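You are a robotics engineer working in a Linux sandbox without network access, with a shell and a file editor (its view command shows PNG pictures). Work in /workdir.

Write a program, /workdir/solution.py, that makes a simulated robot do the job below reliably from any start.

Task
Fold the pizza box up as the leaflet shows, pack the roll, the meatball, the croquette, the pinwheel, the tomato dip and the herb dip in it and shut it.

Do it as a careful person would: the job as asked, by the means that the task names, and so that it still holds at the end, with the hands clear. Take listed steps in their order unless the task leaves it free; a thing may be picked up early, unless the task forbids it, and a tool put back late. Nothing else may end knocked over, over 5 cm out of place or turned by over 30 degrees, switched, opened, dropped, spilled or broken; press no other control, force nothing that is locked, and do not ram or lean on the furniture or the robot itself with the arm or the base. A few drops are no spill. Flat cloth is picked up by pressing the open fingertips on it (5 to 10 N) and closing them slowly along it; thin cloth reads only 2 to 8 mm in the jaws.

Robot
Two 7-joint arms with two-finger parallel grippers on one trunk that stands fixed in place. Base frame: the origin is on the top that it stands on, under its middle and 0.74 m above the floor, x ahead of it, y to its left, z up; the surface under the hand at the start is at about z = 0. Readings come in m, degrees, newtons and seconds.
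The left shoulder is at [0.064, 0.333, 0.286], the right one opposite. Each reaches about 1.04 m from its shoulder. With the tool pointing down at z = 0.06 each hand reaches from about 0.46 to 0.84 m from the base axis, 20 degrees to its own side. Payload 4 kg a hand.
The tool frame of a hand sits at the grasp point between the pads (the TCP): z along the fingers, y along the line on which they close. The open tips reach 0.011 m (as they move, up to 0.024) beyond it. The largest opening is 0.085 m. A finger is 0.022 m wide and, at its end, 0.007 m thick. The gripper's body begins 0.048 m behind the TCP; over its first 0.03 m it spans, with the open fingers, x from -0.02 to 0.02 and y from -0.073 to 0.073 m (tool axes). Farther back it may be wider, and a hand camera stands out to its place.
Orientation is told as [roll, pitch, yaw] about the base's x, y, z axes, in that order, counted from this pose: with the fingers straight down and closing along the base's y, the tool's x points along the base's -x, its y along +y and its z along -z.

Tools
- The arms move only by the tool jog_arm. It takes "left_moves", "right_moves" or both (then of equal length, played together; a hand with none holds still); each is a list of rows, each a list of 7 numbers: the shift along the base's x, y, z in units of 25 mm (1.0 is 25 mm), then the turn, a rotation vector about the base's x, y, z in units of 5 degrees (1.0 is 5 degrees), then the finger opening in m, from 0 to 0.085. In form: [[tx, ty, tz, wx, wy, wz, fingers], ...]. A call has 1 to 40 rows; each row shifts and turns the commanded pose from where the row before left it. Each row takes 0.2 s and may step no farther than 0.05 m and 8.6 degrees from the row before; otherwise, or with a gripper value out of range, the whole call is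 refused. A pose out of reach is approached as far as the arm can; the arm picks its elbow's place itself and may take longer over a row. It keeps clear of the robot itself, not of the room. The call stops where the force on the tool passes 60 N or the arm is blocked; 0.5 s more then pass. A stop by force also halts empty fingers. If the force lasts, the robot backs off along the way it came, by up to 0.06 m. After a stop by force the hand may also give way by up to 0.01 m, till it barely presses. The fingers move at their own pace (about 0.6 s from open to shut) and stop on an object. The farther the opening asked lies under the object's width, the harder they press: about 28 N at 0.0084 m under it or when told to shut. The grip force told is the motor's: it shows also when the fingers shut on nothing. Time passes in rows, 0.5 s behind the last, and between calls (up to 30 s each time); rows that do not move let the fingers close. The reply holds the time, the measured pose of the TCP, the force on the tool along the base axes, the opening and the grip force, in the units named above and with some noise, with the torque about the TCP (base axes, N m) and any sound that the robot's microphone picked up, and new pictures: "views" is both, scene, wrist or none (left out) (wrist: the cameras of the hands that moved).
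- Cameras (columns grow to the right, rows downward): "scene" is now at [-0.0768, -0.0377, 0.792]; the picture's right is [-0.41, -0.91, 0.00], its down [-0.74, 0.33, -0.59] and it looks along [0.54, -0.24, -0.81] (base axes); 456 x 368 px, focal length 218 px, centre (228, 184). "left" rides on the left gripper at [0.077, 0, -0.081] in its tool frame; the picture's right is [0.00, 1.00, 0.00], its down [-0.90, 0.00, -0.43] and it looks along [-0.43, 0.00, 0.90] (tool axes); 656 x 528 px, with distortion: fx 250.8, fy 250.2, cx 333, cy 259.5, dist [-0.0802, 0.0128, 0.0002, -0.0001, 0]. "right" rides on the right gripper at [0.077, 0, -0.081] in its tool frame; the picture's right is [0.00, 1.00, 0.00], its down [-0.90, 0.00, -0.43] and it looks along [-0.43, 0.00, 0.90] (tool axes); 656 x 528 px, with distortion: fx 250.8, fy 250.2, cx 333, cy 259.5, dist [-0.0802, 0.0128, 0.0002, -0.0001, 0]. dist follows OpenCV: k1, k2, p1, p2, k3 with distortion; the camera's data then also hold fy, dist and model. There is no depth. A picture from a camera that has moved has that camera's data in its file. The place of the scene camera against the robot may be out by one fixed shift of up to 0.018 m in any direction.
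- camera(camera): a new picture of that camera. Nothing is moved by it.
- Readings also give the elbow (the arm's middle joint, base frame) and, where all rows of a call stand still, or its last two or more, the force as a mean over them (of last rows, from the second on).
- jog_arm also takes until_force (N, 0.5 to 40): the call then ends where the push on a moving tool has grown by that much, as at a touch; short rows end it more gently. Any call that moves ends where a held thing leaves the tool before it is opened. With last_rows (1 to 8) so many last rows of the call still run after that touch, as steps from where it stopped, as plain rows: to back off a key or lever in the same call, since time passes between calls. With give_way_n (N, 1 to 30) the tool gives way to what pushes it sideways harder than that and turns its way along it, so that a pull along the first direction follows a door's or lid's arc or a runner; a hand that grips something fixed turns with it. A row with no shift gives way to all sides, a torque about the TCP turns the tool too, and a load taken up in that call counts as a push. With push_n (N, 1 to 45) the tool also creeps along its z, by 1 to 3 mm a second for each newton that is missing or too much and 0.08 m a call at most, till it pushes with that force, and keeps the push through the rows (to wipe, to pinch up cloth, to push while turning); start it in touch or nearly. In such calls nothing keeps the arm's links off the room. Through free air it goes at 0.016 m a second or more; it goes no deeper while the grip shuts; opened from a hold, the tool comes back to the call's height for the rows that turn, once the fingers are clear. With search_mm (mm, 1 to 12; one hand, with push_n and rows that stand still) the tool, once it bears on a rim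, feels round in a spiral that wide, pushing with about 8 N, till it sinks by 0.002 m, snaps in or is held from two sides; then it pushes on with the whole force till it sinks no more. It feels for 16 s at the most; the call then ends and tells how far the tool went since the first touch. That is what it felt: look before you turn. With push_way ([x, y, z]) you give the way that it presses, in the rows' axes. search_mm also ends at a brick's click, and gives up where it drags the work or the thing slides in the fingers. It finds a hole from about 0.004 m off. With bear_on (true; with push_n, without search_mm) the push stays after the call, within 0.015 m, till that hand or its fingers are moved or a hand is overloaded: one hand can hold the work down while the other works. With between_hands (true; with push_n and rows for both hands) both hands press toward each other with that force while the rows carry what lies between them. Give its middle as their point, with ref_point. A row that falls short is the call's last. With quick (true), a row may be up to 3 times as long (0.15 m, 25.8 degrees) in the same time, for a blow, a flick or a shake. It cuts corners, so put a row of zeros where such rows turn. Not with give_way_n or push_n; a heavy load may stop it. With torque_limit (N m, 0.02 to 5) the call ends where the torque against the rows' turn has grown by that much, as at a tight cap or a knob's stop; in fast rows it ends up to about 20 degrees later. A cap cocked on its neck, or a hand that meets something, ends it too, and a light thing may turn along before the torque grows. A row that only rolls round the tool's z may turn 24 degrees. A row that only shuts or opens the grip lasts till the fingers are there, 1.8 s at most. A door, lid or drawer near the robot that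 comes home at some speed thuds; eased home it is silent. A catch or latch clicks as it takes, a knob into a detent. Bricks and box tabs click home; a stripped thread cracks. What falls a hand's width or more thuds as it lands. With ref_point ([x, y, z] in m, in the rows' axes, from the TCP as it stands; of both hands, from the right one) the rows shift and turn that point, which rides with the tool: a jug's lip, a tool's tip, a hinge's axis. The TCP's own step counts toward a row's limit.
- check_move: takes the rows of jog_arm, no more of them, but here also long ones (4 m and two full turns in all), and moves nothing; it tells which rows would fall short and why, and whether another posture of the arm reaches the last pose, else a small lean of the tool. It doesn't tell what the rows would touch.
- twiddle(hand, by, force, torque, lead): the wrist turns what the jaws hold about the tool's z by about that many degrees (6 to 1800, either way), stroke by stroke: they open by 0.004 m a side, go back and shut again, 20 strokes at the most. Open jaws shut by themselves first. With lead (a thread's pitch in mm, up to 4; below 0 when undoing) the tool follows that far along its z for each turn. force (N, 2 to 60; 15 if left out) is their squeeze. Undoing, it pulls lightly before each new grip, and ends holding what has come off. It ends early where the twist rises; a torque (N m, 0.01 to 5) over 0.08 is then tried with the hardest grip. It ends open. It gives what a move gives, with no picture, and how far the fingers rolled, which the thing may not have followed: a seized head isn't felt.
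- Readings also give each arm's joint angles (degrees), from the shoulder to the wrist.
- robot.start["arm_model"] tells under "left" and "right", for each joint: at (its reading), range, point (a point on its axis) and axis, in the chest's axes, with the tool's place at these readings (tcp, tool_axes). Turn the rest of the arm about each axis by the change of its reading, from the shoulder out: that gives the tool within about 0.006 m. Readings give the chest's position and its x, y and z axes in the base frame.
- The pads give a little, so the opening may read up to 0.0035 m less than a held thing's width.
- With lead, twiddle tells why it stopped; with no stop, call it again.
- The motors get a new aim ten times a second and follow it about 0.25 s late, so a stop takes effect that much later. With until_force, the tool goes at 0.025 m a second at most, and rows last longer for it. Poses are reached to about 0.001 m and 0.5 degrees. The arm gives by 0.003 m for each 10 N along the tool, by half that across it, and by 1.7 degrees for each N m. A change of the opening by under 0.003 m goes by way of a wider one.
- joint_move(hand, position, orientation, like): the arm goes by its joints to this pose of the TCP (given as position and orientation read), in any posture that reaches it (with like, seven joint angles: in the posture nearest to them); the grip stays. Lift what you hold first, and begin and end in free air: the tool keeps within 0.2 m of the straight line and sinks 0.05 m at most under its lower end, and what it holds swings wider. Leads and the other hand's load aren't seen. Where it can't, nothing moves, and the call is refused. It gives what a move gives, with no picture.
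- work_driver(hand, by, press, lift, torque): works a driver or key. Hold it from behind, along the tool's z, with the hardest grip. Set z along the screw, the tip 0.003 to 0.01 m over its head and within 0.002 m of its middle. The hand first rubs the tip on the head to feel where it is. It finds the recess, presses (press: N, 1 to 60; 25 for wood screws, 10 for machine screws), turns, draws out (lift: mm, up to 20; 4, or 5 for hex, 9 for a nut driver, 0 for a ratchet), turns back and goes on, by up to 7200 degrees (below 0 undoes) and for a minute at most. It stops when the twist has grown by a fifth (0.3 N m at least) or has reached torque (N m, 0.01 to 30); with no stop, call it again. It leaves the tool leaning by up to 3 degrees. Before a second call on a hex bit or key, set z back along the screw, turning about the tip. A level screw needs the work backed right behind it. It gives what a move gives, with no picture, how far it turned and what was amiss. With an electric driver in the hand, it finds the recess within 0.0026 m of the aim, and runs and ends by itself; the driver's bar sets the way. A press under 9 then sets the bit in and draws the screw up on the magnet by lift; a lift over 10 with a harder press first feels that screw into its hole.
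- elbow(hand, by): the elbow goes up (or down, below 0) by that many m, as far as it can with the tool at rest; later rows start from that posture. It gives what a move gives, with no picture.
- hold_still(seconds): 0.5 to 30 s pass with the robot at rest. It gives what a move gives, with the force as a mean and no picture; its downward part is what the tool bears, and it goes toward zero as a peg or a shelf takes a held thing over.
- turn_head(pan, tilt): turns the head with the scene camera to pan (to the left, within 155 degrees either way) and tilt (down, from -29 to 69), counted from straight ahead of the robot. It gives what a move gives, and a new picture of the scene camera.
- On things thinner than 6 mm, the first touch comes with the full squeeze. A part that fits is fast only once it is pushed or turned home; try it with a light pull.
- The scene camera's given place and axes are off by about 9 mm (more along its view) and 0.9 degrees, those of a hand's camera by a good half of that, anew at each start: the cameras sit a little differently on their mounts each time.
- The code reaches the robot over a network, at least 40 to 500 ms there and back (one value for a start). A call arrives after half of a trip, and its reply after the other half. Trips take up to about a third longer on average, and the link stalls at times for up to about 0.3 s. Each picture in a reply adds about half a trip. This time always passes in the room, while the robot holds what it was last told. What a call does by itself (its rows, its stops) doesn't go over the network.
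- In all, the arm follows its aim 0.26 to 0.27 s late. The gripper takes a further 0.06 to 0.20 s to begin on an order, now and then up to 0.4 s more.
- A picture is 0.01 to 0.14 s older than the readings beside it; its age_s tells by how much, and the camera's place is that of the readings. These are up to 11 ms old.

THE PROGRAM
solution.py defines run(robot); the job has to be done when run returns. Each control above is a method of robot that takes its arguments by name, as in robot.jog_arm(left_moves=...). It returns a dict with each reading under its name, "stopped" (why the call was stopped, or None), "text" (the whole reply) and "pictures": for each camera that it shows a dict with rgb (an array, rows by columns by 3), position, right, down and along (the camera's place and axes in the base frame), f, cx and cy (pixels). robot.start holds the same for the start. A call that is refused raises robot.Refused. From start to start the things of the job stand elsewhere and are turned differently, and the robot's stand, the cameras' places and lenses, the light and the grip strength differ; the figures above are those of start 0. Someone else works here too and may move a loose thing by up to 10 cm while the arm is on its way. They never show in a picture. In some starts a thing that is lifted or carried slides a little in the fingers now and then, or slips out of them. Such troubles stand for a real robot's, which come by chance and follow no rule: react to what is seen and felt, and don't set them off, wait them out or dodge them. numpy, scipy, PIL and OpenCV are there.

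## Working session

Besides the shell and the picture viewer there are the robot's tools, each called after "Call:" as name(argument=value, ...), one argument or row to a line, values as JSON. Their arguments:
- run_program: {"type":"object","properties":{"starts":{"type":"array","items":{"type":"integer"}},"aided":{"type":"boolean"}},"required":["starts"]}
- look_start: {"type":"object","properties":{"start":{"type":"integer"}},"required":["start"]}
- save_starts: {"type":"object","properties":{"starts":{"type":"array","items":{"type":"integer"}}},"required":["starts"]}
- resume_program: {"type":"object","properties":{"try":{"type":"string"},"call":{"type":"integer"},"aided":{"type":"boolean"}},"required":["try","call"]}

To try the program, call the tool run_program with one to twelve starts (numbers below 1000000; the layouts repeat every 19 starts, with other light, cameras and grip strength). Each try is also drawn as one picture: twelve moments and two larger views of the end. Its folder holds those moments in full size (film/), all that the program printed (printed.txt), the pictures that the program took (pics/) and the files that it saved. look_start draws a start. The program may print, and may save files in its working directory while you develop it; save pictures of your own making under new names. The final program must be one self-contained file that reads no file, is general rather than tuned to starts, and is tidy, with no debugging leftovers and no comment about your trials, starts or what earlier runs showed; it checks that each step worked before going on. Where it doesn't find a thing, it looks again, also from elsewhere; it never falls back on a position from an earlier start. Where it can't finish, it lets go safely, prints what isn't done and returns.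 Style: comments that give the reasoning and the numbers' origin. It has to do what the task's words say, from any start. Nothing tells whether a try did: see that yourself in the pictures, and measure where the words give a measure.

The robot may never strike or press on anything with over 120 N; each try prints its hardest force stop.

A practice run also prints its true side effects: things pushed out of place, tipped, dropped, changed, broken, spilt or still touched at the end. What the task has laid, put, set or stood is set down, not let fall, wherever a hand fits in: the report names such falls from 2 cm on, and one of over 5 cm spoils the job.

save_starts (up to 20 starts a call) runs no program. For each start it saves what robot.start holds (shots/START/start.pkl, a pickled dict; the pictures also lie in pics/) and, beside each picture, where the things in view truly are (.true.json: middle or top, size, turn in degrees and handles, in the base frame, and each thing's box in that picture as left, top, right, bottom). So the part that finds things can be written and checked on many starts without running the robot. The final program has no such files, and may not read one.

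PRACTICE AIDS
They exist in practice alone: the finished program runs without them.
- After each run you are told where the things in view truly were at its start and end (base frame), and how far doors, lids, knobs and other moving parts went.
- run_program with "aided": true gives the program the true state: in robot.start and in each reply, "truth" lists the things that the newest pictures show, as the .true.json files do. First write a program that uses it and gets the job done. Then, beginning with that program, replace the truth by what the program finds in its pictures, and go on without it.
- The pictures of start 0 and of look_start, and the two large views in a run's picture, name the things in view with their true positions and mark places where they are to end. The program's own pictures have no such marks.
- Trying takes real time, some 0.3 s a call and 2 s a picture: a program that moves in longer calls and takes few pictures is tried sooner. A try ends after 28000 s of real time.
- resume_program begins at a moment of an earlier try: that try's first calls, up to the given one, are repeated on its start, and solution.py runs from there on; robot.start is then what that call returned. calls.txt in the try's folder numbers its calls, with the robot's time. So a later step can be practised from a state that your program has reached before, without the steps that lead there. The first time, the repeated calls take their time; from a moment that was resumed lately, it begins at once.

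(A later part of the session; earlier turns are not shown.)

Call:
run_program(
  starts=[1,10,11,12,13,14,15,16,17,18],
  aided=true,
)

```text
start 1: the program ran to its end; ended at 103 s after 26 calls; force stops 0; side effects: none; picture: runs/052_start1/film.png
truly, at the start (base frame, m): pizza box middle [0.264, -0.312, 0.002], turned 75.0 degrees; roll middle [0.336, -0.582, 0.019], turned 101.0 degrees; pizza box inside top [0.263, -0.312, 0.003], turned 75.0 degrees; meatball middle [0.267, -0.601, 0.019], turned 101.0 degrees; croquette middle [0.358, -0.658, 0.017], turned 101.0 degrees; pinwheel middle [0.289, -0.678, 0.014], turned 101.0 degrees; tomato dip middle [0.368, -0.029, 0.015], turned 97.0 degrees; herb dip middle [0.261, -0.094, 0.015], turned -43.0 degrees; baking tray middle [0.312, -0.63, 0.006], turned -164.0 degrees; pizza box right front ear middle [0.389, -0.225, 0.002], turned to 0.0 degrees (shut 90.0, open 0.0); pizza box right side middle [0.294, -0.2, 0.002], turned to 0.0 degrees (shut 90.0, open 0.0); pizza box left front ear middle [0.329, -0.45, 0.002], turned to 0.0 degrees (shut 90.0, open 0.0); pin wheel middle [0.3, 0.11, 0.006], turned -79.0 degrees; pizza box inner wall middle [0.403, -0.349, 0.002], turned to 0.0 degrees (shut 90.0, open 0.0); pizza box wall top middle [0.38, -0.343, 0.002], turned to -0.0 degrees (shut 90.0, open 0.0); pizza box front wall middle [0.358, -0.337, 0.002], turned to -0.0 degrees (shut 90.0, open 0.0)
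truly, at the end (base frame, m): pizza box middle [0.264, -0.312, 0.002], turned 75.0 degrees; roll middle [0.336, -0.582, 0.019], turned 101.0 degrees; pizza box inside top [0.263, -0.312, 0.003], turned 75.0 degrees; meatball middle [0.267, -0.601, 0.019], turned 101.0 degrees; croquette middle [0.358, -0.658, 0.017], turned 101.0 degrees; pinwheel middle [0.289, -0.678, 0.014], turned 101.0 degrees; tomato dip middle [0.368, -0.029, 0.015], turned 97.0 degrees; herb dip middle [0.261, -0.094, 0.015], turned -43.0 degrees; docker frame middle [0.2, 0.426, 0.103], turned 90.0 degrees; pizza box left front ear middle [0.329, -0.45, 0.002], turned to 0.0 degrees (shut 90.0, open 0.0); pizza box front wall middle [0.358, -0.337, 0.002], turned to -0.0 degrees (shut 90.0, open 0.0); pizza box wall top middle [0.38, -0.343, 0.002], turned to -0.0 degrees (shut 90.0, open 0.0); pizza box inner wall middle [0.403, -0.349, 0.002], turned to 0.0 degrees (shut 90.0, open 0.0); wheel spacer middle [0.325, 0.29, 0.005], turned -90.0 degrees; pizza box left side middle [0.234, -0.425, 0.002], turned to 0.0 degrees (shut 90.0, open 0.0); pizza box right front ear middle [0.389, -0.225, 0.002], turned to 0.0 degrees (shut 90.0, open 0.0)
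truly, parts that move: pizza box right front ear turns from 90 (shut) to 0 (open) degrees: 0 at the start, 0 to 0 on the way, 0 at the end; pizza box right side turns from 90 (shut) to 0 (open) degrees: 0 at the start, 0 to 0 on the way, 0 at the end; pizza box left front ear turns from 90 (shut) to 0 (open) degrees: 0 at the start, 0 to 0 on the way, 0 at the end; pizza box inner wall turns from 90 (shut) to 0 (open) degrees: 0 at the start, 0 to 0 on the way, 0 at the end; pizza box wall top turns from 90 (shut) to 0 (open) degrees: -0 at the start, -0 to -0 on the way, -0 at the end; pizza box front wall turns from 90 (shut) to 0 (open) degrees: -0 at the start, -0 to -0 on the way, -0 at the end; pizza box left side turns from 90 (shut) to 0 (open) degrees: 0 at the start, 0 to 0 on the way, 0 at the end; pizza box right back ear turns from 90 (shut) to 0 (open) degrees: 0 at the start, 0 to 0 on the way, 0 at the end

start 10: the program ran to its end; ended at 99 s after 26 calls; force stops 0; side effects: none; picture: runs/052_start10/film.png
truly, at the start (base frame, m): pizza box middle [0.22, -0.289, 0.002], turned 84.0 degrees; roll middle [0.189, -0.584, 0.019], turned -90.0 degrees; pizza box inside top [0.218, -0.288, 0.003], turned 84.0 degrees; meatball middle [0.26, -0.577, 0.019], turned -90.0 degrees; croquette middle [0.181, -0.504, 0.017], turned -90.0 degrees; pinwheel middle [0.253, -0.498, 0.014], turned -90.0 degrees; tomato dip middle [0.302, -0.101, 0.015], turned -126.0 degrees; herb dip middle [0.119, -0.096, 0.015], turned 20.0 degrees; pizza box right front ear middle [0.329, -0.183, 0.002], turned to 0.0 degrees (shut 90.0, open 0.0); pizza box right side middle [0.232, -0.172, 0.002], turned to 0.0 degrees (shut 90.0, open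 0.0); pin wheel middle [0.25, 0.11, 0.006], turned -79.0 degrees; pizza box leaflet middle [-0.044, -0.639, 0.133], turned 102.0 degrees; baking tray middle [0.221, -0.541, 0.006], turned 5.0 degrees; pizza box wall top middle [0.339, -0.301, 0.002], turned to -0.0 degrees (shut 90.0, open 0.0); pizza box inner wall middle [0.362, -0.303, 0.002], turned to 0.0 degrees (shut 90.0, open 0.0); pizza box front wall middle [0.316, -0.298, 0.002], turned to -0.0 degrees (shut 90.0, open 0.0)
truly, at the end (base frame, m): pizza box middle [0.22, -0.289, 0.002], turned 84.0 degrees; roll middle [0.189, -0.584, 0.019], turned -90.0 degrees; pizza box inside top [0.218, -0.288, 0.003], turned 84.0 degrees; meatball middle [0.26, -0.577, 0.019], turned -90.0 degrees; croquette middle [0.181, -0.504, 0.017], turned -90.0 degrees; pinwheel middle [0.253, -0.498, 0.014], turned -90.0 degrees; tomato dip middle [0.302, -0.101, 0.015], turned -126.0 degrees; herb dip middle [0.119, -0.096, 0.015], turned 20.0 degrees; docker frame middle [0.15, 0.426, 0.103], turned 90.0 degrees; pizza box left front ear middle [0.305, -0.414, 0.002], turned to 0.0 degrees (shut 90.0, open 0.0); pizza box wall top middle [0.339, -0.301, 0.002], turned to -0.0 degrees (shut 90.0, open 0.0); pizza box inner wall middle [0.362, -0.303, 0.002], turned to 0.0 degrees (shut 90.0, open 0.0); pizza box front wall middle [0.316, -0.298, 0.002], turned to -0.0 degrees (shut 90.0, open 0.0); wheel spacer middle [0.275, 0.29, 0.005], turned -90.0 degrees; pizza box left side middle [0.208, -0.405, 0.002], turned to 0.0 degrees (shut 90.0, open 0.0); baking tray middle [0.221, -0.541, 0.006], turned 5.0 degrees
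truly, parts that move: pizza box right front ear turns from 90 (shut) to 0 (open) degrees: 0 at the start, 0 to 0 on the way, 0 at the end; pizza box right side turns from 90 (shut) to 0 (open) degrees: 0 at the start, 0 to 0 on the way, 0 at the end; pizza box wall top turns from 90 (shut) to 0 (open) degrees: -0 at the start, -0 to -0 on the way, -0 at the end; pizza box inner wall turns from 90 (shut) to 0 (open) degrees: 0 at the start, 0 to 0 on the way, 0 at the end; pizza box front wall turns from 90 (shut) to 0 (open) degrees: -0 at the start, -0 to -0 on the way, -0 at the end; pizza box left front ear turns from 90 (shut) to 0 (open) degrees: 0 at the start, 0 to 0 on the way, 0 at the end; pizza box left side turns from 90 (shut) to 0 (open) degrees: 0 at the start, 0 to 0 on the way, 0 at the end; pizza box right back ear turns from 90 (shut) to 0 (open) degrees: 0 at the start, 0 to 0 on the way, 0 at the end

start 11: the program ran to its end; ended at 100 s after 26 calls; force stops 0; side effects: none; picture: runs/052_start11/film.png
truly, at the start (base frame, m): pizza box middle [0.195, -0.081, 0.002], turned -107.0 degrees; roll middle [0.205, 0.095, 0.019], turned -23.0 degrees; pizza box inside top [0.197, -0.082, 0.003], turned -107.0 degrees; meatball middle [0.227, 0.164, 0.019], turned -23.0 degrees; croquette middle [0.129, 0.119, 0.017], turned -23.0 degrees; pinwheel middle [0.151, 0.188, 0.014], turned -23.0 degrees; tomato dip middle [0.204, -0.409, 0.015], turned 6.0 degrees; herb dip middle [0.278, -0.312, 0.015], turned -162.0 degrees; pizza box leaflet middle [0.494, 0.236, 0.133], turned -99.0 degrees; pizza box left lid wing middle [0.409, -0.034, 0.002], turned to 0.0 degrees (shut 90.0, open 0.0); pizza box left back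 ear middle [0.321, 0.002, 0.002], turned to 0.0 degrees (shut 90.0, open 0.0); pizza box right lid wing middle [0.347, -0.239, 0.002], turned to 0.0 degrees (shut 90.0, open 0.0); pizza box lid flap middle [0.459, -0.161, 0.002], turned to 0.0 degrees (shut 90.0, open 0.0); pizza box left side middle [0.229, 0.03, 0.002], turned to 0.0 degrees (shut 90.0, open 0.0); pizza box lid middle [0.375, -0.136, 0.002], turned to 0.0 degrees (shut 90.0, open 0.0); baking tray middle [0.178, 0.142, 0.006], turned 72.0 degrees
truly, at the end (base frame, m): pizza box middle [0.195, -0.081, 0.002], turned -107.0 degrees; roll middle [0.205, 0.095, 0.019], turned -23.0 degrees; pizza box inside top [0.197, -0.082, 0.003], turned -107.0 degrees; meatball middle [0.227, 0.164, 0.019], turned -23.0 degrees; croquette middle [0.129, 0.119, 0.017], turned -23.0 degrees; pinwheel middle [0.151, 0.188, 0.014], turned -23.0 degrees; tomato dip middle [0.204, -0.409, 0.015], turned 6.0 degrees; herb dip middle [0.278, -0.312, 0.015], turned -162.0 degrees; pizza box leaflet middle [0.494, 0.236, 0.133], turned -99.0 degrees; pin wheel middle [0.28, -0.51, 0.006], turned 145.0 degrees; pizza box right lid wing middle [0.347, -0.239, 0.002], turned to 0.0 degrees (shut 90.0, open 0.0); pin wheel middle [0.19, -0.51, 0.006], turned 123.0 degrees; pizza box right back ear middle [0.253, -0.22, 0.002], turned to 0.0 degrees (shut 90.0, open 0.0); pin wheel middle [0.28, -0.6, 0.006], turned 134.0 degrees; pin wheel middle [0.19, -0.6, 0.006], turned 112.0 degrees
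truly, parts that move: pizza box left lid wing turns from 90 (shut) to 0 (open) degrees: 0 at the start, 0 to 0 on the way, 0 at the end; pizza box left back ear turns from 90 (shut) to 0 (open) degrees: 0 at the start, 0 to 0 on the way, 0 at the end; pizza box right lid wing turns from 90 (shut) to 0 (open) degrees: 0 at the start, 0 to 0 on the way, 0 at the end; pizza box lid flap turns from 90 (shut) to 0 (open) degrees: 0 at the start, 0 to 0 on the way, 0 at the end; pizza box left side turns from 90 (shut) to 0 (open) degrees: 0 at the start, 0 to 0 on the way, 0 at the end; pizza box lid turns from 90 (shut) to 0 (open) degrees: 0 at the start, 0 to 0 on the way, 0 at the end; pizza box right back ear turns from 90 (shut) to 0 (open) degrees: 0 at the start, 0 to 0 on the way, 0 at the end; pizza box back wall turns from 90 (shut) to 0 (open) degrees: -0 at the start, -0 to -0 on the way, -0 at the end

start 12: the program ran to its end; ended at 99 s after 26 calls; force stops 0; side effects: none; picture: runs/052_start12/film.png
truly, at the start (base frame, m): pizza box middle [0.216, 0.422, 0.002], turned -86.0 degrees; roll middle [0.142, 0.63, 0.019], turned -59.0 degrees; pizza box inside top [0.218, 0.422, 0.003], turned -86.0 degrees; meatball middle [0.201, 0.673, 0.019], turned -59.0 degrees; croquette middle [0.095, 0.695, 0.017], turned -59.0 degrees; pinwheel middle [0.153, 0.737, 0.014], turned -59.0 degrees; tomato dip middle [0.065, 0.16, 0.015], turned 136.0 degrees; herb dip middle [0.161, 0.191, 0.015], turned 155.0 degrees; baking tray middle [0.148, 0.684, 0.006], turned 36.0 degrees; pin wheel middle [0.28, -0.01, 0.006], turned 145.0 degrees; pin wheel middle [0.28, -0.1, 0.006], turned 134.0 degrees; pin wheel middle [0.19,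 -0.01, 0.006], turned 123.0 degrees; pin wheel middle [0.19, -0.1, 0.006], turned 112.0 degrees; pizza box right back ear middle [0.321, 0.313, 0.002], turned to 0.0 degrees (shut 90.0, open 0.0); pizza box left front ear middle [0.109, 0.531, 0.002], turned to 0.0 degrees (shut 90.0, open 0.0); pizza box right lid wing middle [0.415, 0.33, 0.002], turned to 0.0 degrees (shut 90.0, open 0.0)
truly, at the end (base frame, m): pizza box middle [0.216, 0.422, 0.002], turned -86.0 degrees; pizza box inside top [0.218, 0.422, 0.003], turned -86.0 degrees; croquette middle [0.095, 0.695, 0.017], turned -59.0 degrees; tomato dip middle [0.065, 0.16, 0.015], turned 136.0 degrees; herb dip middle [0.161, 0.191, 0.015], turned 155.0 degrees; docker frame middle [0.2, -0.326, 0.103], turned -90.0 degrees; dough docker leaflet middle [0.499, -0.26, 0.133], turned -90.0 degrees; pizza box back wall middle [0.313, 0.429, 0.002], turned to -0.0 degrees (shut 90.0, open 0.0); pizza box lid middle [0.404, 0.436, 0.002], turned to 0.0 degrees (shut 90.0, open 0.0); pizza box right back ear middle [0.321, 0.313, 0.002], turned to 0.0 degrees (shut 90.0, open 0.0); pizza box right lid wing middle [0.415, 0.33, 0.002], turned to 0.0 degrees (shut 90.0, open 0.0); pizza box right side middle [0.225, 0.306, 0.002], turned to 0.0 degrees (shut 90.0, open 0.0); pizza box left back ear middle [0.303, 0.545, 0.002], turned to 0.0 degrees (shut 90.0, open 0.0); pizza box left lid wing middle [0.398, 0.543, 0.002], turned to 0.0 degrees (shut 90.0, open 0.0); pizza box lid flap middle [0.491, 0.443, 0.002], turned to 0.0 degrees (shut 90.0, open 0.0); pizza box left side middle [0.207, 0.538, 0.002], turned to 0.0 degrees (shut 90.0, open 0.0)
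truly, parts that move: pizza box right back ear turns from 90 (shut) to 0 (open) degrees: 0 at the start, 0 to 0 on the way, 0 at the end; pizza box left front ear turns from 90 (shut) to 0 (open) degrees: 0 at the start, 0 to 0 on the way, 0 at the end; pizza box right lid wing turns from 90 (shut) to 0 (open) degrees: 0 at the start, 0 to 0 on the way, 0 at the end; pizza box back wall turns from 90 (shut) to 0 (open) degrees: -0 at the start, -0 to -0 on the way, -0 at the end; pizza box lid turns from 90 (shut) to 0 (open) degrees: 0 at the start, 0 to 0 on the way, 0 at the end; pizza box right side turns from 90 (shut) to 0 (open) degrees: 0 at the start, 0 to 0 on the way, 0 at the end; pizza box left back ear turns from 90 (shut) to 0 (open) degrees: 0 at the start, 0 to 0 on the way, 0 at the end; pizza box left lid wing turns from 90 (shut) to 0 (open) degrees: 0 at the start, 0 to 0 on the way, 0 at the end

start 13: the program ran to its end; ended at 106 s after 26 calls; force stops 0; side effects: none; picture: runs/052_start13/film.png
truly, at the start (base frame, m): pizza box middle [0.336, -0.41, 0.002], turned 98.0 degrees; roll middle [0.154, -0.715, 0.019], turned -112.0 degrees; pizza box inside top [0.334, -0.411, 0.003], turned 98.0 degrees; meatball middle [0.223, -0.736, 0.019], turned -112.0 degrees; croquette middle [0.177, -0.639, 0.017], turned -112.0 degrees; pinwheel middle [0.246, -0.66, 0.014], turned -112.0 degrees; tomato dip middle [0.304, -0.141, 0.015], turned -159.0 degrees; herb dip middle [0.024, -0.138, 0.015], turned 136.0 degrees; pizza box leaflet middle [-0.094, -0.658, 0.133], turned 84.0 degrees; pin wheel middle [0.3, 0.06, 0.006], turned -79.0 degrees; baking tray middle [0.2, -0.688, 0.006], turned -17.0 degrees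; pin wheel middle [0.21, 0.06, 0.006], turned -57.0 degrees; pin wheel middle [0.3, 0.15, 0.006], turned -90.0 degrees; pin wheel middle [0.21, 0.15, 0.006], turned -68.0 degrees; pizza box left lid wing middle [0.163, -0.544, 0.002], turned to 0.0 degrees (shut 90.0, open 0.0); pizza box right front ear middle [0.416, -0.281, 0.002], turned to 0.0 degrees (shut 90.0, open 0.0)
truly, at the end (base frame, m): pizza box middle [0.336, -0.41, 0.002], turned 98.0 degrees; roll middle [0.154, -0.715, 0.019], turned -112.0 degrees; pizza box inside top [0.334, -0.411, 0.003], turned 98.0 degrees; meatball middle [0.223, -0.736, 0.019], turned -112.0 degrees; croquette middle [0.177, -0.639, 0.017], turned -112.0 degrees; pinwheel middle [0.246, -0.66, 0.014], turned -112.0 degrees; tomato dip middle [0.304, -0.141, 0.015], turned -159.0 degrees; herb dip middle [0.024, -0.138, 0.015], turned 136.0 degrees; docker frame middle [0.2, 0.376, 0.103], turned 90.0 degrees; pizza box front wall middle [0.432, -0.396, 0.002], turned to -0.0 degrees (shut 90.0, open 0.0); pizza box back wall middle [0.24, -0.424, 0.002], turned to -0.0 degrees (shut 90.0, open 0.0); pizza box right side middle [0.319, -0.295, 0.002], turned to 0.0 degrees (shut 90.0, open 0.0); pizza box wall top middle [0.455, -0.393, 0.002], turned to -0.0 degrees (shut 90.0, open 0.0); pizza box left side middle [0.353, -0.526, 0.002], turned to 0.0 degrees (shut 90.0, open 0.0); pizza box inner wall middle [0.477, -0.39, 0.002], turned to -0.0 degrees (shut 90.0, open 0.0); pizza box right front ear middle [0.416, -0.281, 0.002], turned to 0.0 degrees (shut 90.0, open 0.0)
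truly, parts that move: pizza box left lid wing turns from 90 (shut) to 0 (open) degrees: 0 at the start, 0 to 0 on the way, 0 at the end; pizza box right front ear turns from 90 (shut) to 0 (open) degrees: 0 at the start, 0 to 0 on the way, 0 at the end; pizza box front wall turns from 90 (shut) to 0 (open) degrees: -0 at the start, -0 to -0 on the way, -0 at the end; pizza box back wall turns from 90 (shut) to 0 (open) degrees: -0 at the start, -0 to -0 on the way, -0 at the end; pizza box right side turns from 90 (shut) to 0 (open) degrees: 0 at the start, 0 to 0 on the way, 0 at the end; pizza box wall top turns from 90 (shut) to 0 (open) degrees: -0 at the start, -0 to -0 on the way, -0 at the end; pizza box left side turns from 90 (shut) to 0 (open) degrees: 0 at the start, 0 to 0 on the way, 0 at the end; pizza box inner wall turns from 90 (shut) to 0 (open) degrees: -0 at the start, -0 to -0 on the way, -0 at the end

start 14: the program ran to its end; ended at 106 s after 26 calls; force stops 0; side effects: none; picture: runs/052_start14/film.png
truly, at the start (base frame, m): pizza box middle [0.275, 0.352, 0.002], turned -95.0 degrees; roll middle [0.127, 0.751, 0.019], turned 108.0 degrees; pizza box inside top [0.277, 0.352, 0.003], turned -95.0 degrees; meatball middle [0.06, 0.723, 0.019], turned 108.0 degrees; croquette middle [0.157, 0.677, 0.017], turned 108.0 degrees; pinwheel middle [0.091, 0.649, 0.014], turned 108.0 degrees; tomato dip middle [0.079, 0.134, 0.015], turned -36.0 degrees; herb dip middle [0.253, 0.109, 0.015], turned -15.0 degrees; pin wheel middle [0.28, -0.01, 0.006], turned 145.0 degrees; pizza box left back ear middle [0.381, 0.46, 0.002], turned to 0.0 degrees (shut 90.0, open 0.0); pin wheel middle [0.28, -0.1, 0.006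], turned 134.0 degrees; pizza box left lid wing middle [0.475, 0.442, 0.002], turned to 0.0 degrees (shut 90.0, open 0.0); pin wheel middle [0.19, -0.01, 0.006], turned 123.0 degrees; pizza box left side middle [0.286, 0.469, 0.002], turned to 0.0 degrees (shut 90.0, open 0.0); pizza box leaflet middle [0.415, 0.743, 0.133], turned -71.0 degrees; pizza box back wall middle [0.372, 0.344, 0.002], turned to -0.0 degrees (shut 90.0, open 0.0)
truly, at the end (base frame, m): pizza box middle [0.275, 0.352, 0.002], turned -95.0 degrees; pizza box inside top [0.277, 0.352, 0.003], turned -95.0 degrees; meatball middle [0.06, 0.723, 0.019], turned 108.0 degrees; pinwheel middle [0.091, 0.649, 0.014], turned 108.0 degrees; tomato dip middle [0.079, 0.134, 0.015], turned -36.0 degrees; herb dip middle [0.253, 0.109, 0.015], turned -15.0 degrees; docker frame middle [0.2, -0.326, 0.103], turned -90.0 degrees; dough docker leaflet middle [0.499, -0.26, 0.133], turned -90.0 degrees; pizza box back wall middle [0.372, 0.344, 0.002], turned to -0.0 degrees (shut 90.0, open 0.0); pizza box left back ear middle [0.381, 0.46, 0.002], turned to 0.0 degrees (shut 90.0, open 0.0); pizza box left side middle [0.286, 0.469, 0.002], turned to 0.0 degrees (shut 90.0, open 0.0); pizza box lid middle [0.463, 0.336, 0.002], turned to 0.0 degrees (shut 90.0, open 0.0); pizza box left lid wing middle [0.475, 0.442, 0.002], turned to 0.0 degrees (shut 90.0, open 0.0); pizza box front wall middle [0.179, 0.361, 0.002], turned to -0.0 degrees (shut 90.0, open 0.0); pizza box left front ear middle [0.188, 0.477, 0.002], turned to 0.0 degrees (shut 90.0, open 0.0); pizza box right back ear middle [0.361, 0.228, 0.002], turned to 0.0 degrees (shut 90.0, open 0.0)
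truly, parts that move: pizza box left back ear turns from 90 (shut) to 0 (open) degrees: 0 at the start, 0 to 0 on the way, 0 at the end; pizza box left lid wing turns from 90 (shut) to 0 (open) degrees: 0 at the start, 0 to 0 on the way, 0 at the end; pizza box left side turns from 90 (shut) to 0 (open) degrees: 0 at the start, 0 to 0 on the way, 0 at the end; pizza box back wall turns from 90 (shut) to 0 (open) degrees: -0 at the start, -0 to -0 on the way, -0 at the end; pizza box lid turns from 90 (shut) to 0 (open) degrees: 0 at the start, 0 to 0 on the way, 0 at the end; pizza box front wall turns from 90 (shut) to 0 (open) degrees: -0 at the start, -0 to -0 on the way, -0 at the end; pizza box left front ear turns from 90 (shut) to 0 (open) degrees: 0 at the start, 0 to 0 on the way, 0 at the end; pizza box right back ear turns from 90 (shut) to 0 (open) degrees: 0 at the start, 0 to 0 on the way, 0 at the end

start 15: the program ran to its end; ended at 106 s after 26 calls; force stops 0; side effects: none; picture: runs/052_start15/film.png
truly, at the start (base frame, m): pizza box middle [0.23, -0.211, 0.002], turned 74.0 degrees; roll middle [0.228, -0.501, 0.019], turned 177.0 degrees; pizza box inside top [0.229, -0.211, 0.003], turned 74.0 degrees; meatball middle [0.23, -0.573, 0.019], turned 177.0 degrees; croquette middle [0.308, -0.498, 0.017], turned 177.0 degrees; pinwheel middle [0.31, -0.57, 0.014], turned 177.0 degrees; tomato dip middle [0.17, 0.015, 0.015], turned -39.0 degrees; herb dip middle [0.327, -0.024, 0.015], turned -41.0 degrees; baking tray middle [0.269, -0.536, 0.006], turned -88.0 degrees; pizza box right front ear middle [0.356, -0.126, 0.002], turned to 0.0 degrees (shut 90.0, open 0.0); pizza box right side middle [0.262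, -0.099, 0.002], turned to 0.0 degrees (shut 90.0, open 0.0); pizza box front wall middle [0.323, -0.238, 0.002], turned to -0.0 degrees (shut 90.0, open 0.0); pizza box wall top middle [0.346, -0.244, 0.002], turned to -0.0 degrees (shut 90.0, open 0.0); pizza box inner wall middle [0.368, -0.25, 0.002], turned to 0.0 degrees (shut 90.0, open 0.0); pin wheel middle [0.3, 0.11, 0.006], turned -79.0 degrees; pizza box right back ear middle [0.169, -0.073, 0.002], turned to 0.0 degrees (shut 90.0, open 0.0)
truly, at the end (base frame, m): pizza box middle [0.23, -0.211, 0.002], turned 74.0 degrees; roll middle [0.228, -0.501, 0.019], turned 177.0 degrees; pizza box inside top [0.229, -0.211, 0.003], turned 74.0 degrees; meatball middle [0.23, -0.573, 0.019], turned 177.0 degrees; croquette middle [0.308, -0.498, 0.017], turned 177.0 degrees; pinwheel middle [0.31, -0.57, 0.014], turned 177.0 degrees; tomato dip middle [0.17, 0.015, 0.015], turned -39.0 degrees; herb dip middle [0.327, -0.024, 0.015], turned -41.0 degrees; docker frame middle [0.2, 0.426, 0.103], turned 90.0 degrees; pizza box left front ear middle [0.293, -0.35, 0.002], turned to 0.0 degrees (shut 90.0, open 0.0); wheel spacer middle [0.325, 0.29, 0.005], turned -90.0 degrees; baking tray middle [0.269, -0.536, 0.006], turned -88.0 degrees; pizza box inner wall middle [0.368, -0.25, 0.002], turned to 0.0 degrees (shut 90.0, open 0.0); pizza box wall top middle [0.346, -0.244, 0.002], turned to -0.0 degrees (shut 90.0, open 0.0); pizza box left side middle [0.199, -0.324, 0.002], turned to 0.0 degrees (shut 90.0, open 0.0); pizza box front wall middle [0.323, -0.238, 0.002], turned to -0.0 degrees (shut 90.0, open 0.0)
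truly, parts that move: pizza box right front ear turns from 90 (shut) to 0 (open) degrees: 0 at the start, 0 to 0 on the way, 0 at the end; pizza box right side turns from 90 (shut) to 0 (open) degrees: 0 at the start, 0 to 0 on the way, 0 at the end; pizza box front wall turns from 90 (shut) to 0 (open) degrees: -0 at the start, -0 to -0 on the way, -0 at the end; pizza box wall top turns from 90 (shut) to 0 (open) degrees: -0 at the start, -0 to -0 on the way, -0 at the end; pizza box inner wall turns from 90 (shut) to 0 (open) degrees: 0 at the start, 0 to 0 on the way, 0 at the end; pizza box right back ear turns from 90 (shut) to 0 (open) degrees: 0 at the start, 0 to 0 on the way, 0 at the end; pizza box left front ear turns from 90 (shut) to 0 (open) degrees: 0 at the start, 0 to 0 on the way, 0 at the end; pizza box left side turns from 90 (shut) to 0 (open) degrees: 0 at the start, 0 to 0 on the way, 0 at the end

start 16: the program ran to its end; ended at 100 s after 26 calls; force stops 0; side effects: none; picture: runs/052_start16/film.png
truly, at the start (base frame, m): pizza box middle [0.23, 0.364, 0.002], turned -92.0 degrees; roll middle [0.124, 0.724, 0.019], turned 132.0 degrees; pizza box inside top [0.232, 0.364, 0.003], turned -92.0 degrees; meatball middle [0.075, 0.671, 0.019], turned 132.0 degrees; croquette middle [0.183, 0.669, 0.017], turned 132.0 degrees; pinwheel middle [0.134, 0.616, 0.014], turned 132.0 degrees; tomato dip middle [0.089, 0.146, 0.015], turned -128.0 degrees; herb dip middle [0.365, 0.163, 0.015], turned -24.0 degrees; pin wheel middle [0.28, -0.01, 0.006], turned 145.0 degrees; baking tray middle [0.129, 0.67, 0.006], turned -133.0 degrees; pizza box right back ear middle [0.322, 0.244, 0.002], turned to 0.0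 degrees (shut 90.0, open 0.0); pin wheel middle [0.28, -0.1, 0.006], turned 134.0 degrees; pizza box right lid wing middle [0.417, 0.25, 0.002], turned to 0.0 degrees (shut 90.0, open 0.0); pin wheel middle [0.19, -0.01, 0.006], turned 123.0 degrees; pizza box left front ear middle [0.136, 0.483, 0.002], turned to 0.0 degrees (shut 90.0, open 0.0); pizza box right side middle [0.226, 0.247, 0.002], turned to 0.0 degrees (shut 90.0, open 0.0)
truly, at the end (base frame, m): pizza box middle [0.23, 0.364, 0.002], turned -92.0 degrees; pizza box inside top [0.232, 0.364, 0.003], turned -92.0 degrees; meatball middle [0.075, 0.671, 0.019], turned 132.0 degrees; tomato dip middle [0.089, 0.146, 0.015], turned -128.0 degrees; herb dip middle [0.365, 0.163, 0.015], turned -24.0 degrees; docker frame middle [0.2, -0.326, 0.103], turned -90.0 degrees; dough docker leaflet middle [0.499, -0.26, 0.133], turned -90.0 degrees; pizza box back wall middle [0.327, 0.36, 0.002], turned to -0.0 degrees (shut 90.0, open 0.0); pizza box left back ear middle [0.33, 0.477, 0.002], turned to 0.0 degrees (shut 90.0, open 0.0); pizza box lid middle [0.418, 0.357, 0.002], turned to 0.0 degrees (shut 90.0, open 0.0); pizza box left lid wing middle [0.424, 0.464, 0.002], turned to 0.0 degrees (shut 90.0, open 0.0); pizza box left side middle [0.234, 0.48, 0.002], turned to 0.0 degrees (shut 90.0, open 0.0); pizza box right back ear middle [0.322, 0.244, 0.002], turned to 0.0 degrees (shut 90.0, open 0.0); pizza box right lid wing middle [0.417, 0.25, 0.002], turned to 0.0 degrees (shut 90.0, open 0.0); pizza box lid flap middle [0.505, 0.355, 0.002], turned to 0.0 degrees (shut 90.0, open 0.0); pizza box right side middle [0.226, 0.247, 0.002], turned to 0.0 degrees (shut 90.0, open 0.0)
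truly, parts that move: pizza box right back ear turns from 90 (shut) to 0 (open) degrees: 0 at the start, 0 to 0 on the way, 0 at the end; pizza box right lid wing turns from 90 (shut) to 0 (open) degrees: 0 at the start, 0 to 0 on the way, 0 at the end; pizza box left front ear turns from 90 (shut) to 0 (open) degrees: 0 at the start, 0 to 0 on the way, 0 at the end; pizza box right side turns from 90 (shut) to 0 (open) degrees: 0 at the start, 0 to 0 on the way, 0 at the end; pizza box back wall turns from 90 (shut) to 0 (open) degrees: -0 at the start, -0 to -0 on the way, -0 at the end; pizza box left back ear turns from 90 (shut) to 0 (open) degrees: 0 at the start, 0 to 0 on the way, 0 at the end; pizza box lid turns from 90 (shut) to 0 (open) degrees: 0 at the start, 0 to 0 on the way, 0 at the end; pizza box left lid wing turns from 90 (shut) to 0 (open) degrees: 0 at the start, 0 to 0 on the way, 0 at the end

start 17: the program ran to its end; ended at 102 s after 26 calls; force stops 0; side effects: none; picture: runs/052_start17/film.png
truly, at the start (base frame, m): pizza box middle [0.24, -0.305, 0.002], turned 121.0 degrees; roll middle [0.348, -0.679, 0.019], turned -20.0 degrees; pizza box inside top [0.238, -0.306, 0.003], turned 121.0 degrees; meatball middle [0.367, -0.609, 0.019], turned -20.0 degrees; croquette middle [0.271, -0.658, 0.017], turned -20.0 degrees; pinwheel middle [0.29, -0.588, 0.014], turned -20.0 degrees; tomato dip middle [0.362, -0.007, 0.015], turned 10.0 degrees; herb dip middle [0.12, -0.059, 0.015], turned 151.0 degrees; baking tray middle [0.319, -0.633, 0.006], turned 75.0 degrees; pizza box leaflet middle [-0.071, -0.66, 0.133], turned 105.0 degrees; pizza box left lid wing middle [0.131, -0.495, 0.002], turned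 to 0.0 degrees (shut 90.0, open 0.0); pin wheel middle [0.3, 0.11, 0.006], turned -79.0 degrees; pizza box left back ear middle [0.217, -0.454, 0.002], turned to 0.0 degrees (shut 90.0, open 0.0); pizza box inner wall middle [0.363, -0.232, 0.002], turned to 0.0 degrees (shut 90.0, open 0.0); pin wheel middle [0.3, 0.2, 0.006], turned -90.0 degrees; pizza box wall top middle [0.343, -0.243, 0.002], turned to -0.0 degrees (shut 90.0, open 0.0)
truly, at the end (base frame, m): pizza box middle [0.24, -0.305, 0.002], turned 121.0 degrees; roll middle [0.348, -0.679, 0.019], turned -20.0 degrees; pizza box inside top [0.238, -0.306, 0.003], turned 121.0 degrees; meatball middle [0.367, -0.609, 0.019], turned -20.0 degrees; croquette middle [0.271, -0.658, 0.017], turned -20.0 degrees; pinwheel middle [0.29, -0.588, 0.014], turned -20.0 degrees; tomato dip middle [0.362, -0.007, 0.015], turned 10.0 degrees; herb dip middle [0.12, -0.059, 0.015], turned 151.0 degrees; docker frame middle [0.2, 0.426, 0.103], turned 90.0 degrees; pizza box left side middle [0.3, -0.405, 0.002], turned to 0.0 degrees (shut 90.0, open 0.0); pizza box left front ear middle [0.384, -0.355, 0.002], turned to 0.0 degrees (shut 90.0, open 0.0); wheel spacer middle [0.325, 0.29, 0.005], turned -90.0 degrees; pizza box left back ear middle [0.217, -0.454, 0.002], turned to 0.0 degrees (shut 90.0, open 0.0); pizza box front wall middle [0.323, -0.255, 0.002], turned to -0.0 degrees (shut 90.0, open 0.0); pizza box wall top middle [0.343, -0.243, 0.002], turned to -0.0 degrees (shut 90.0, open 0.0); pizza box inner wall middle [0.363, -0.232, 0.002], turned to 0.0 degrees (shut 90.0, open 0.0)
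truly, parts that move: pizza box left lid wing turns from 90 (shut) to 0 (open) degrees: 0 at the start, 0 to 0 on the way, 0 at the end; pizza box left back ear turns from 90 (shut) to 0 (open) degrees: 0 at the start, 0 to 0 on the way, 0 at the end; pizza box inner wall turns from 90 (shut) to 0 (open) degrees: 0 at the start, 0 to 0 on the way, 0 at the end; pizza box wall top turns from 90 (shut) to 0 (open) degrees: -0 at the start, -0 to -0 on the way, -0 at the end; pizza box left side turns from 90 (shut) to 0 (open) degrees: 0 at the start, 0 to 0 on the way, 0 at the end; pizza box left front ear turns from 90 (shut) to 0 (open) degrees: 0 at the start, 0 to 0 on the way, 0 at the end; pizza box front wall turns from 90 (shut) to 0 (open) degrees: -0 at the start, -0 to -0 on the way, -0 at the end; pizza box right front ear turns from 90 (shut) to 0 (open) degrees: 0 at the start, 0 to 0 on the way, 0 at the end

start 18: the program ran to its end; ended at 106 s after 26 calls; force stops 0; side effects: none; picture: runs/052_start18/film.png
truly, at the start (base frame, m): pizza box middle [0.215, -0.147, 0.002], turned -71.0 degrees; roll middle [0.181, 0.205, 0.019], turned -102.0 degrees; pizza box inside top [0.217, -0.146, 0.003], turned -71.0 degrees; meatball middle [0.252, 0.197, 0.019], turned -102.0 degrees; croquette middle [0.19, 0.285, 0.017], turned -102.0 degrees; pinwheel middle [0.261, 0.276, 0.014], turned -102.0 degrees; tomato dip middle [0.295, -0.363, 0.015], turned 159.0 degrees; herb dip middle [0.192, -0.42, 0.015], turned 108.0 degrees; pizza box leaflet middle [0.467, 0.262, 0.133], turned -80.0 degrees; pizza box left lid wing middle [0.361, 0.017, 0.002], turned to 0.0 degrees (shut 90.0, open 0.0); pizza box right lid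 wing middle [0.431, -0.186, 0.002], turned to 0.0 degrees (shut 90.0, open 0.0); pizza box right back ear middle [0.344, -0.225, 0.002], turned to 0.0 degrees (shut 90.0, open 0.0); pizza box lid flap middle [0.476, -0.057, 0.002], turned to 0.0 degrees (shut 90.0, open 0.0); pizza box lid middle [0.393, -0.085, 0.002], turned to 0.0 degrees (shut 90.0, open 0.0); pizza box left back ear middle [0.268, -0.005, 0.002], turned to 0.0 degrees (shut 90.0, open 0.0); pizza box right side middle [0.253, -0.257, 0.002], turned to 0.0 degrees (shut 90.0, open 0.0)
truly, at the end (base frame, m): pizza box middle [0.215, -0.147, 0.002], turned -71.0 degrees; roll middle [0.181, 0.205, 0.019], turned -102.0 degrees; pizza box inside top [0.217, -0.146, 0.003], turned -71.0 degrees; meatball middle [0.252, 0.197, 0.019], turned -102.0 degrees; croquette middle [0.19, 0.285, 0.017], turned -102.0 degrees; pinwheel middle [0.261, 0.276, 0.014], turned -102.0 degrees; tomato dip middle [0.295, -0.363, 0.015], turned 159.0 degrees; herb dip middle [0.192, -0.42, 0.015], turned 108.0 degrees; pizza box leaflet middle [0.467, 0.262, 0.133], turned -80.0 degrees; pin wheel middle [0.28, -0.51, 0.006], turned 145.0 degrees; pizza box right side middle [0.253, -0.257, 0.002], turned to 0.0 degrees (shut 90.0, open 0.0); pizza box right back ear middle [0.344, -0.225, 0.002], turned to 0.0 degrees (shut 90.0, open 0.0); pin wheel middle [0.19, -0.51, 0.006], turned 123.0 degrees; baking tray middle [0.221, 0.241, 0.006], turned -7.0 degrees; pin wheel middle [0.28, -0.6, 0.006], turned 134.0 degrees; pizza box right front ear middle [0.161, -0.289, 0.002], turned to 0.0 degrees (shut 90.0, open 0.0)
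truly, parts that move: pizza box left lid wing turns from 90 (shut) to 0 (open) degrees: 0 at the start, 0 to 0 on the way, 0 at the end; pizza box right lid wing turns from 90 (shut) to 0 (open) degrees: 0 at the start, 0 to 0 on the way, 0 at the end; pizza box right back ear turns from 90 (shut) to 0 (open) degrees: 0 at the start, 0 to 0 on the way, 0 at the end; pizza box lid flap turns from 90 (shut) to 0 (open) degrees: 0 at the start, 0 to 0 on the way, 0 at the end; pizza box lid turns from 90 (shut) to 0 (open) degrees: 0 at the start, 0 to 0 on the way, 0 at the end; pizza box left back ear turns from 90 (shut) to 0 (open) degrees: 0 at the start, 0 to 0 on the way, 0 at the end; pizza box right side turns from 90 (shut) to 0 (open) degrees: 0 at the start, 0 to 0 on the way, 0 at the end; pizza box back wall turns from 90 (shut) to 0 (open) degrees: -0 at the start, -0 to -0 on the way, -0 at the end
```

```bash
cd /workdir && mkdir -p data && for n in $(seq 0 18); do f=$(ls runs/05[12]_start$n/survey.pkl | tail -1); cp $f data/survey$n.pkl; done
python3 - <<'P'
import pickle,cv2,numpy as np
rows=[]
for n in (6,14):
    d=pickle.load(open(f'/workdir/data/survey{n}.pkl','rb'))
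    ims=[]
    for e in d[3:]:
        im=cv2.resize(cv2.imdecode(e['cam']['rgb'],1)[:,:,::-1],(380,306),interpolation=cv2.INTER_AREA)
        cv2.putText(im,f"{n} {e['name']} {e['tag']}",(5,300),0,.6,(0,255,255),2); ims.append(im)
    rows+=ims[:3]+(ims[8:13]+ims[3:5] if n==6 else ims[3:10])
cv2.imwrite('/workdir/pics/t.png',np.vstack([np.hstack(rows[i:i+5]) for i in range(0,20,5)]))
seen={}
for e in d: seen.update({t['name']:t for t in e['truth'] or []})
for k,t in seen.items():
    if not k.startswith('pizza box'): print(k,t.get('size'),end='; ')
P
```

```text
roll [0.042, 0.042, 0.03]; meatball [0.035, 0.035, 0.03]; croquette [0.046, 0.027, 0.025]; pinwheel [0.043, 0.043, 0.02]; tomato dip [0.049, 0.049, 0.03]; herb dip [0.049, 0.049, 0.03]; pin wheel [0.056, 0.056, 0.012]; docker frame [0.208, 0.026, 0.181]; dough docker leaflet [0.42, 0.193, 0.265]; wheel spacer [0.021, 0.02, 0.01]; 
```

View /workdir/pics/t.png

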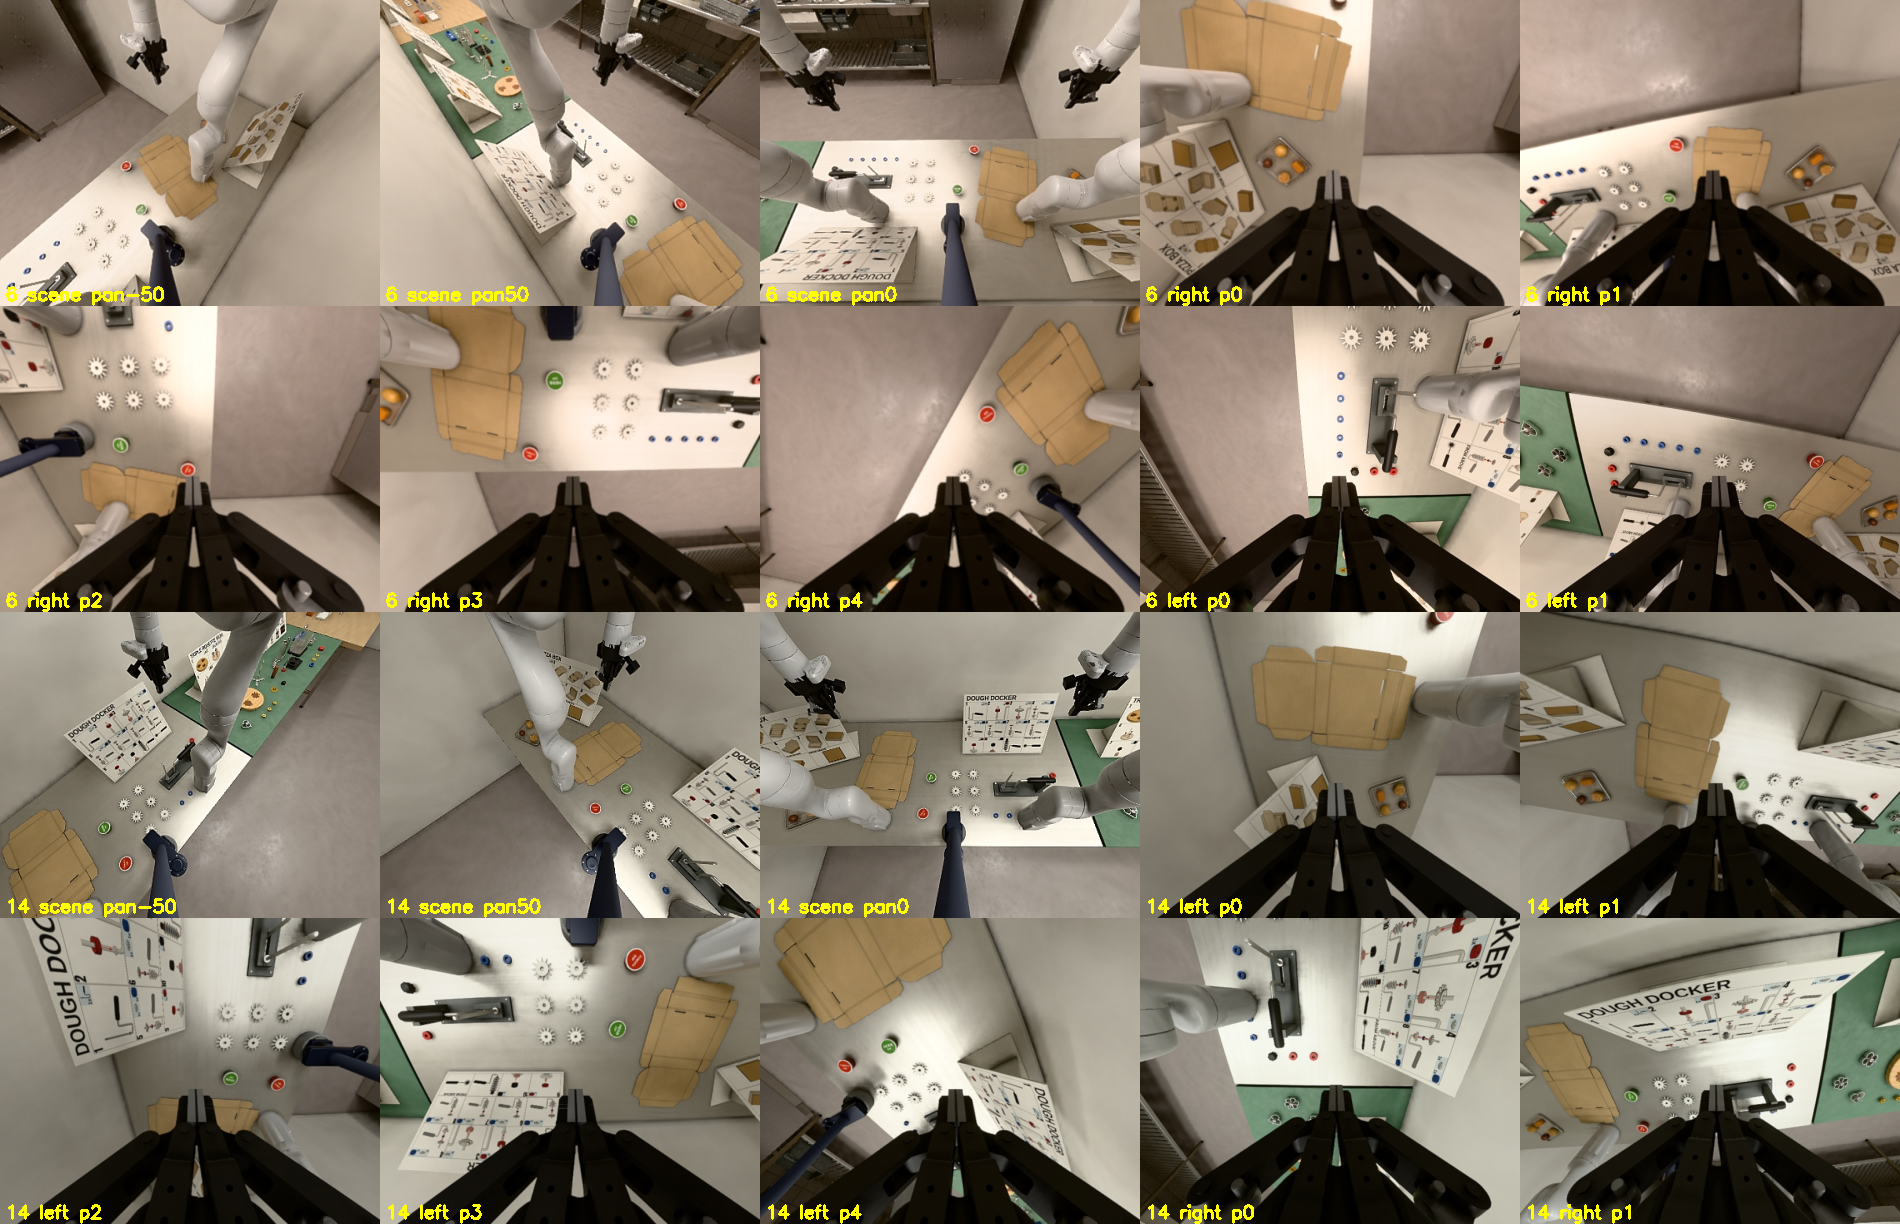

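```bash
cd /workdir && python3 - <<'P'
import glob,cv2,numpy as np
fs=sorted(glob.glob('runs/0[2-5]*_start17/v*.png'))
import collections
print(collections.Counter(f[5:8] for f in fs))
def pick(r,k): 
    l=[f for f in fs if f[5:8]==r and 'scene' not in f]; return l[int(k*(len(l)-1))]
sel=[pick('025',.1),pick('025',.9),pick('027',.5),pick('040',.5),pick('043',1),pick('048',.8)]
print(sel)
ims=[cv2.imread(f)[:400] for f in sel]
cv2.imwrite('pics/t.png',np.vstack([np.hstack(ims[:3]),np.hstack(ims[3:])]))
P
```

```text
Counter({'025': 21, '021': 20, '040': 19, '020': 18, '048': 18, '049': 18, '050': 18, '039': 17, '035': 16, '042': 15, '041': 13, '027': 12, '034': 12, '024': 11, '047': 11, '028': 10, '037': 10, '043': 10, '029': 9, '031': 9, '038': 9, '023': 7, '030': 7, '022': 6, '032': 6, '026': 3, '033': 3, '036': 3})
['runs/025_start17/v139_left.png', 'runs/025_start17/v207_right.png', 'runs/027_start17/v236_right.png', 'runs/040_start17/v334_left.png', 'runs/043_start17/v401_right.png', 'runs/048_start17/v523_left.png']
```

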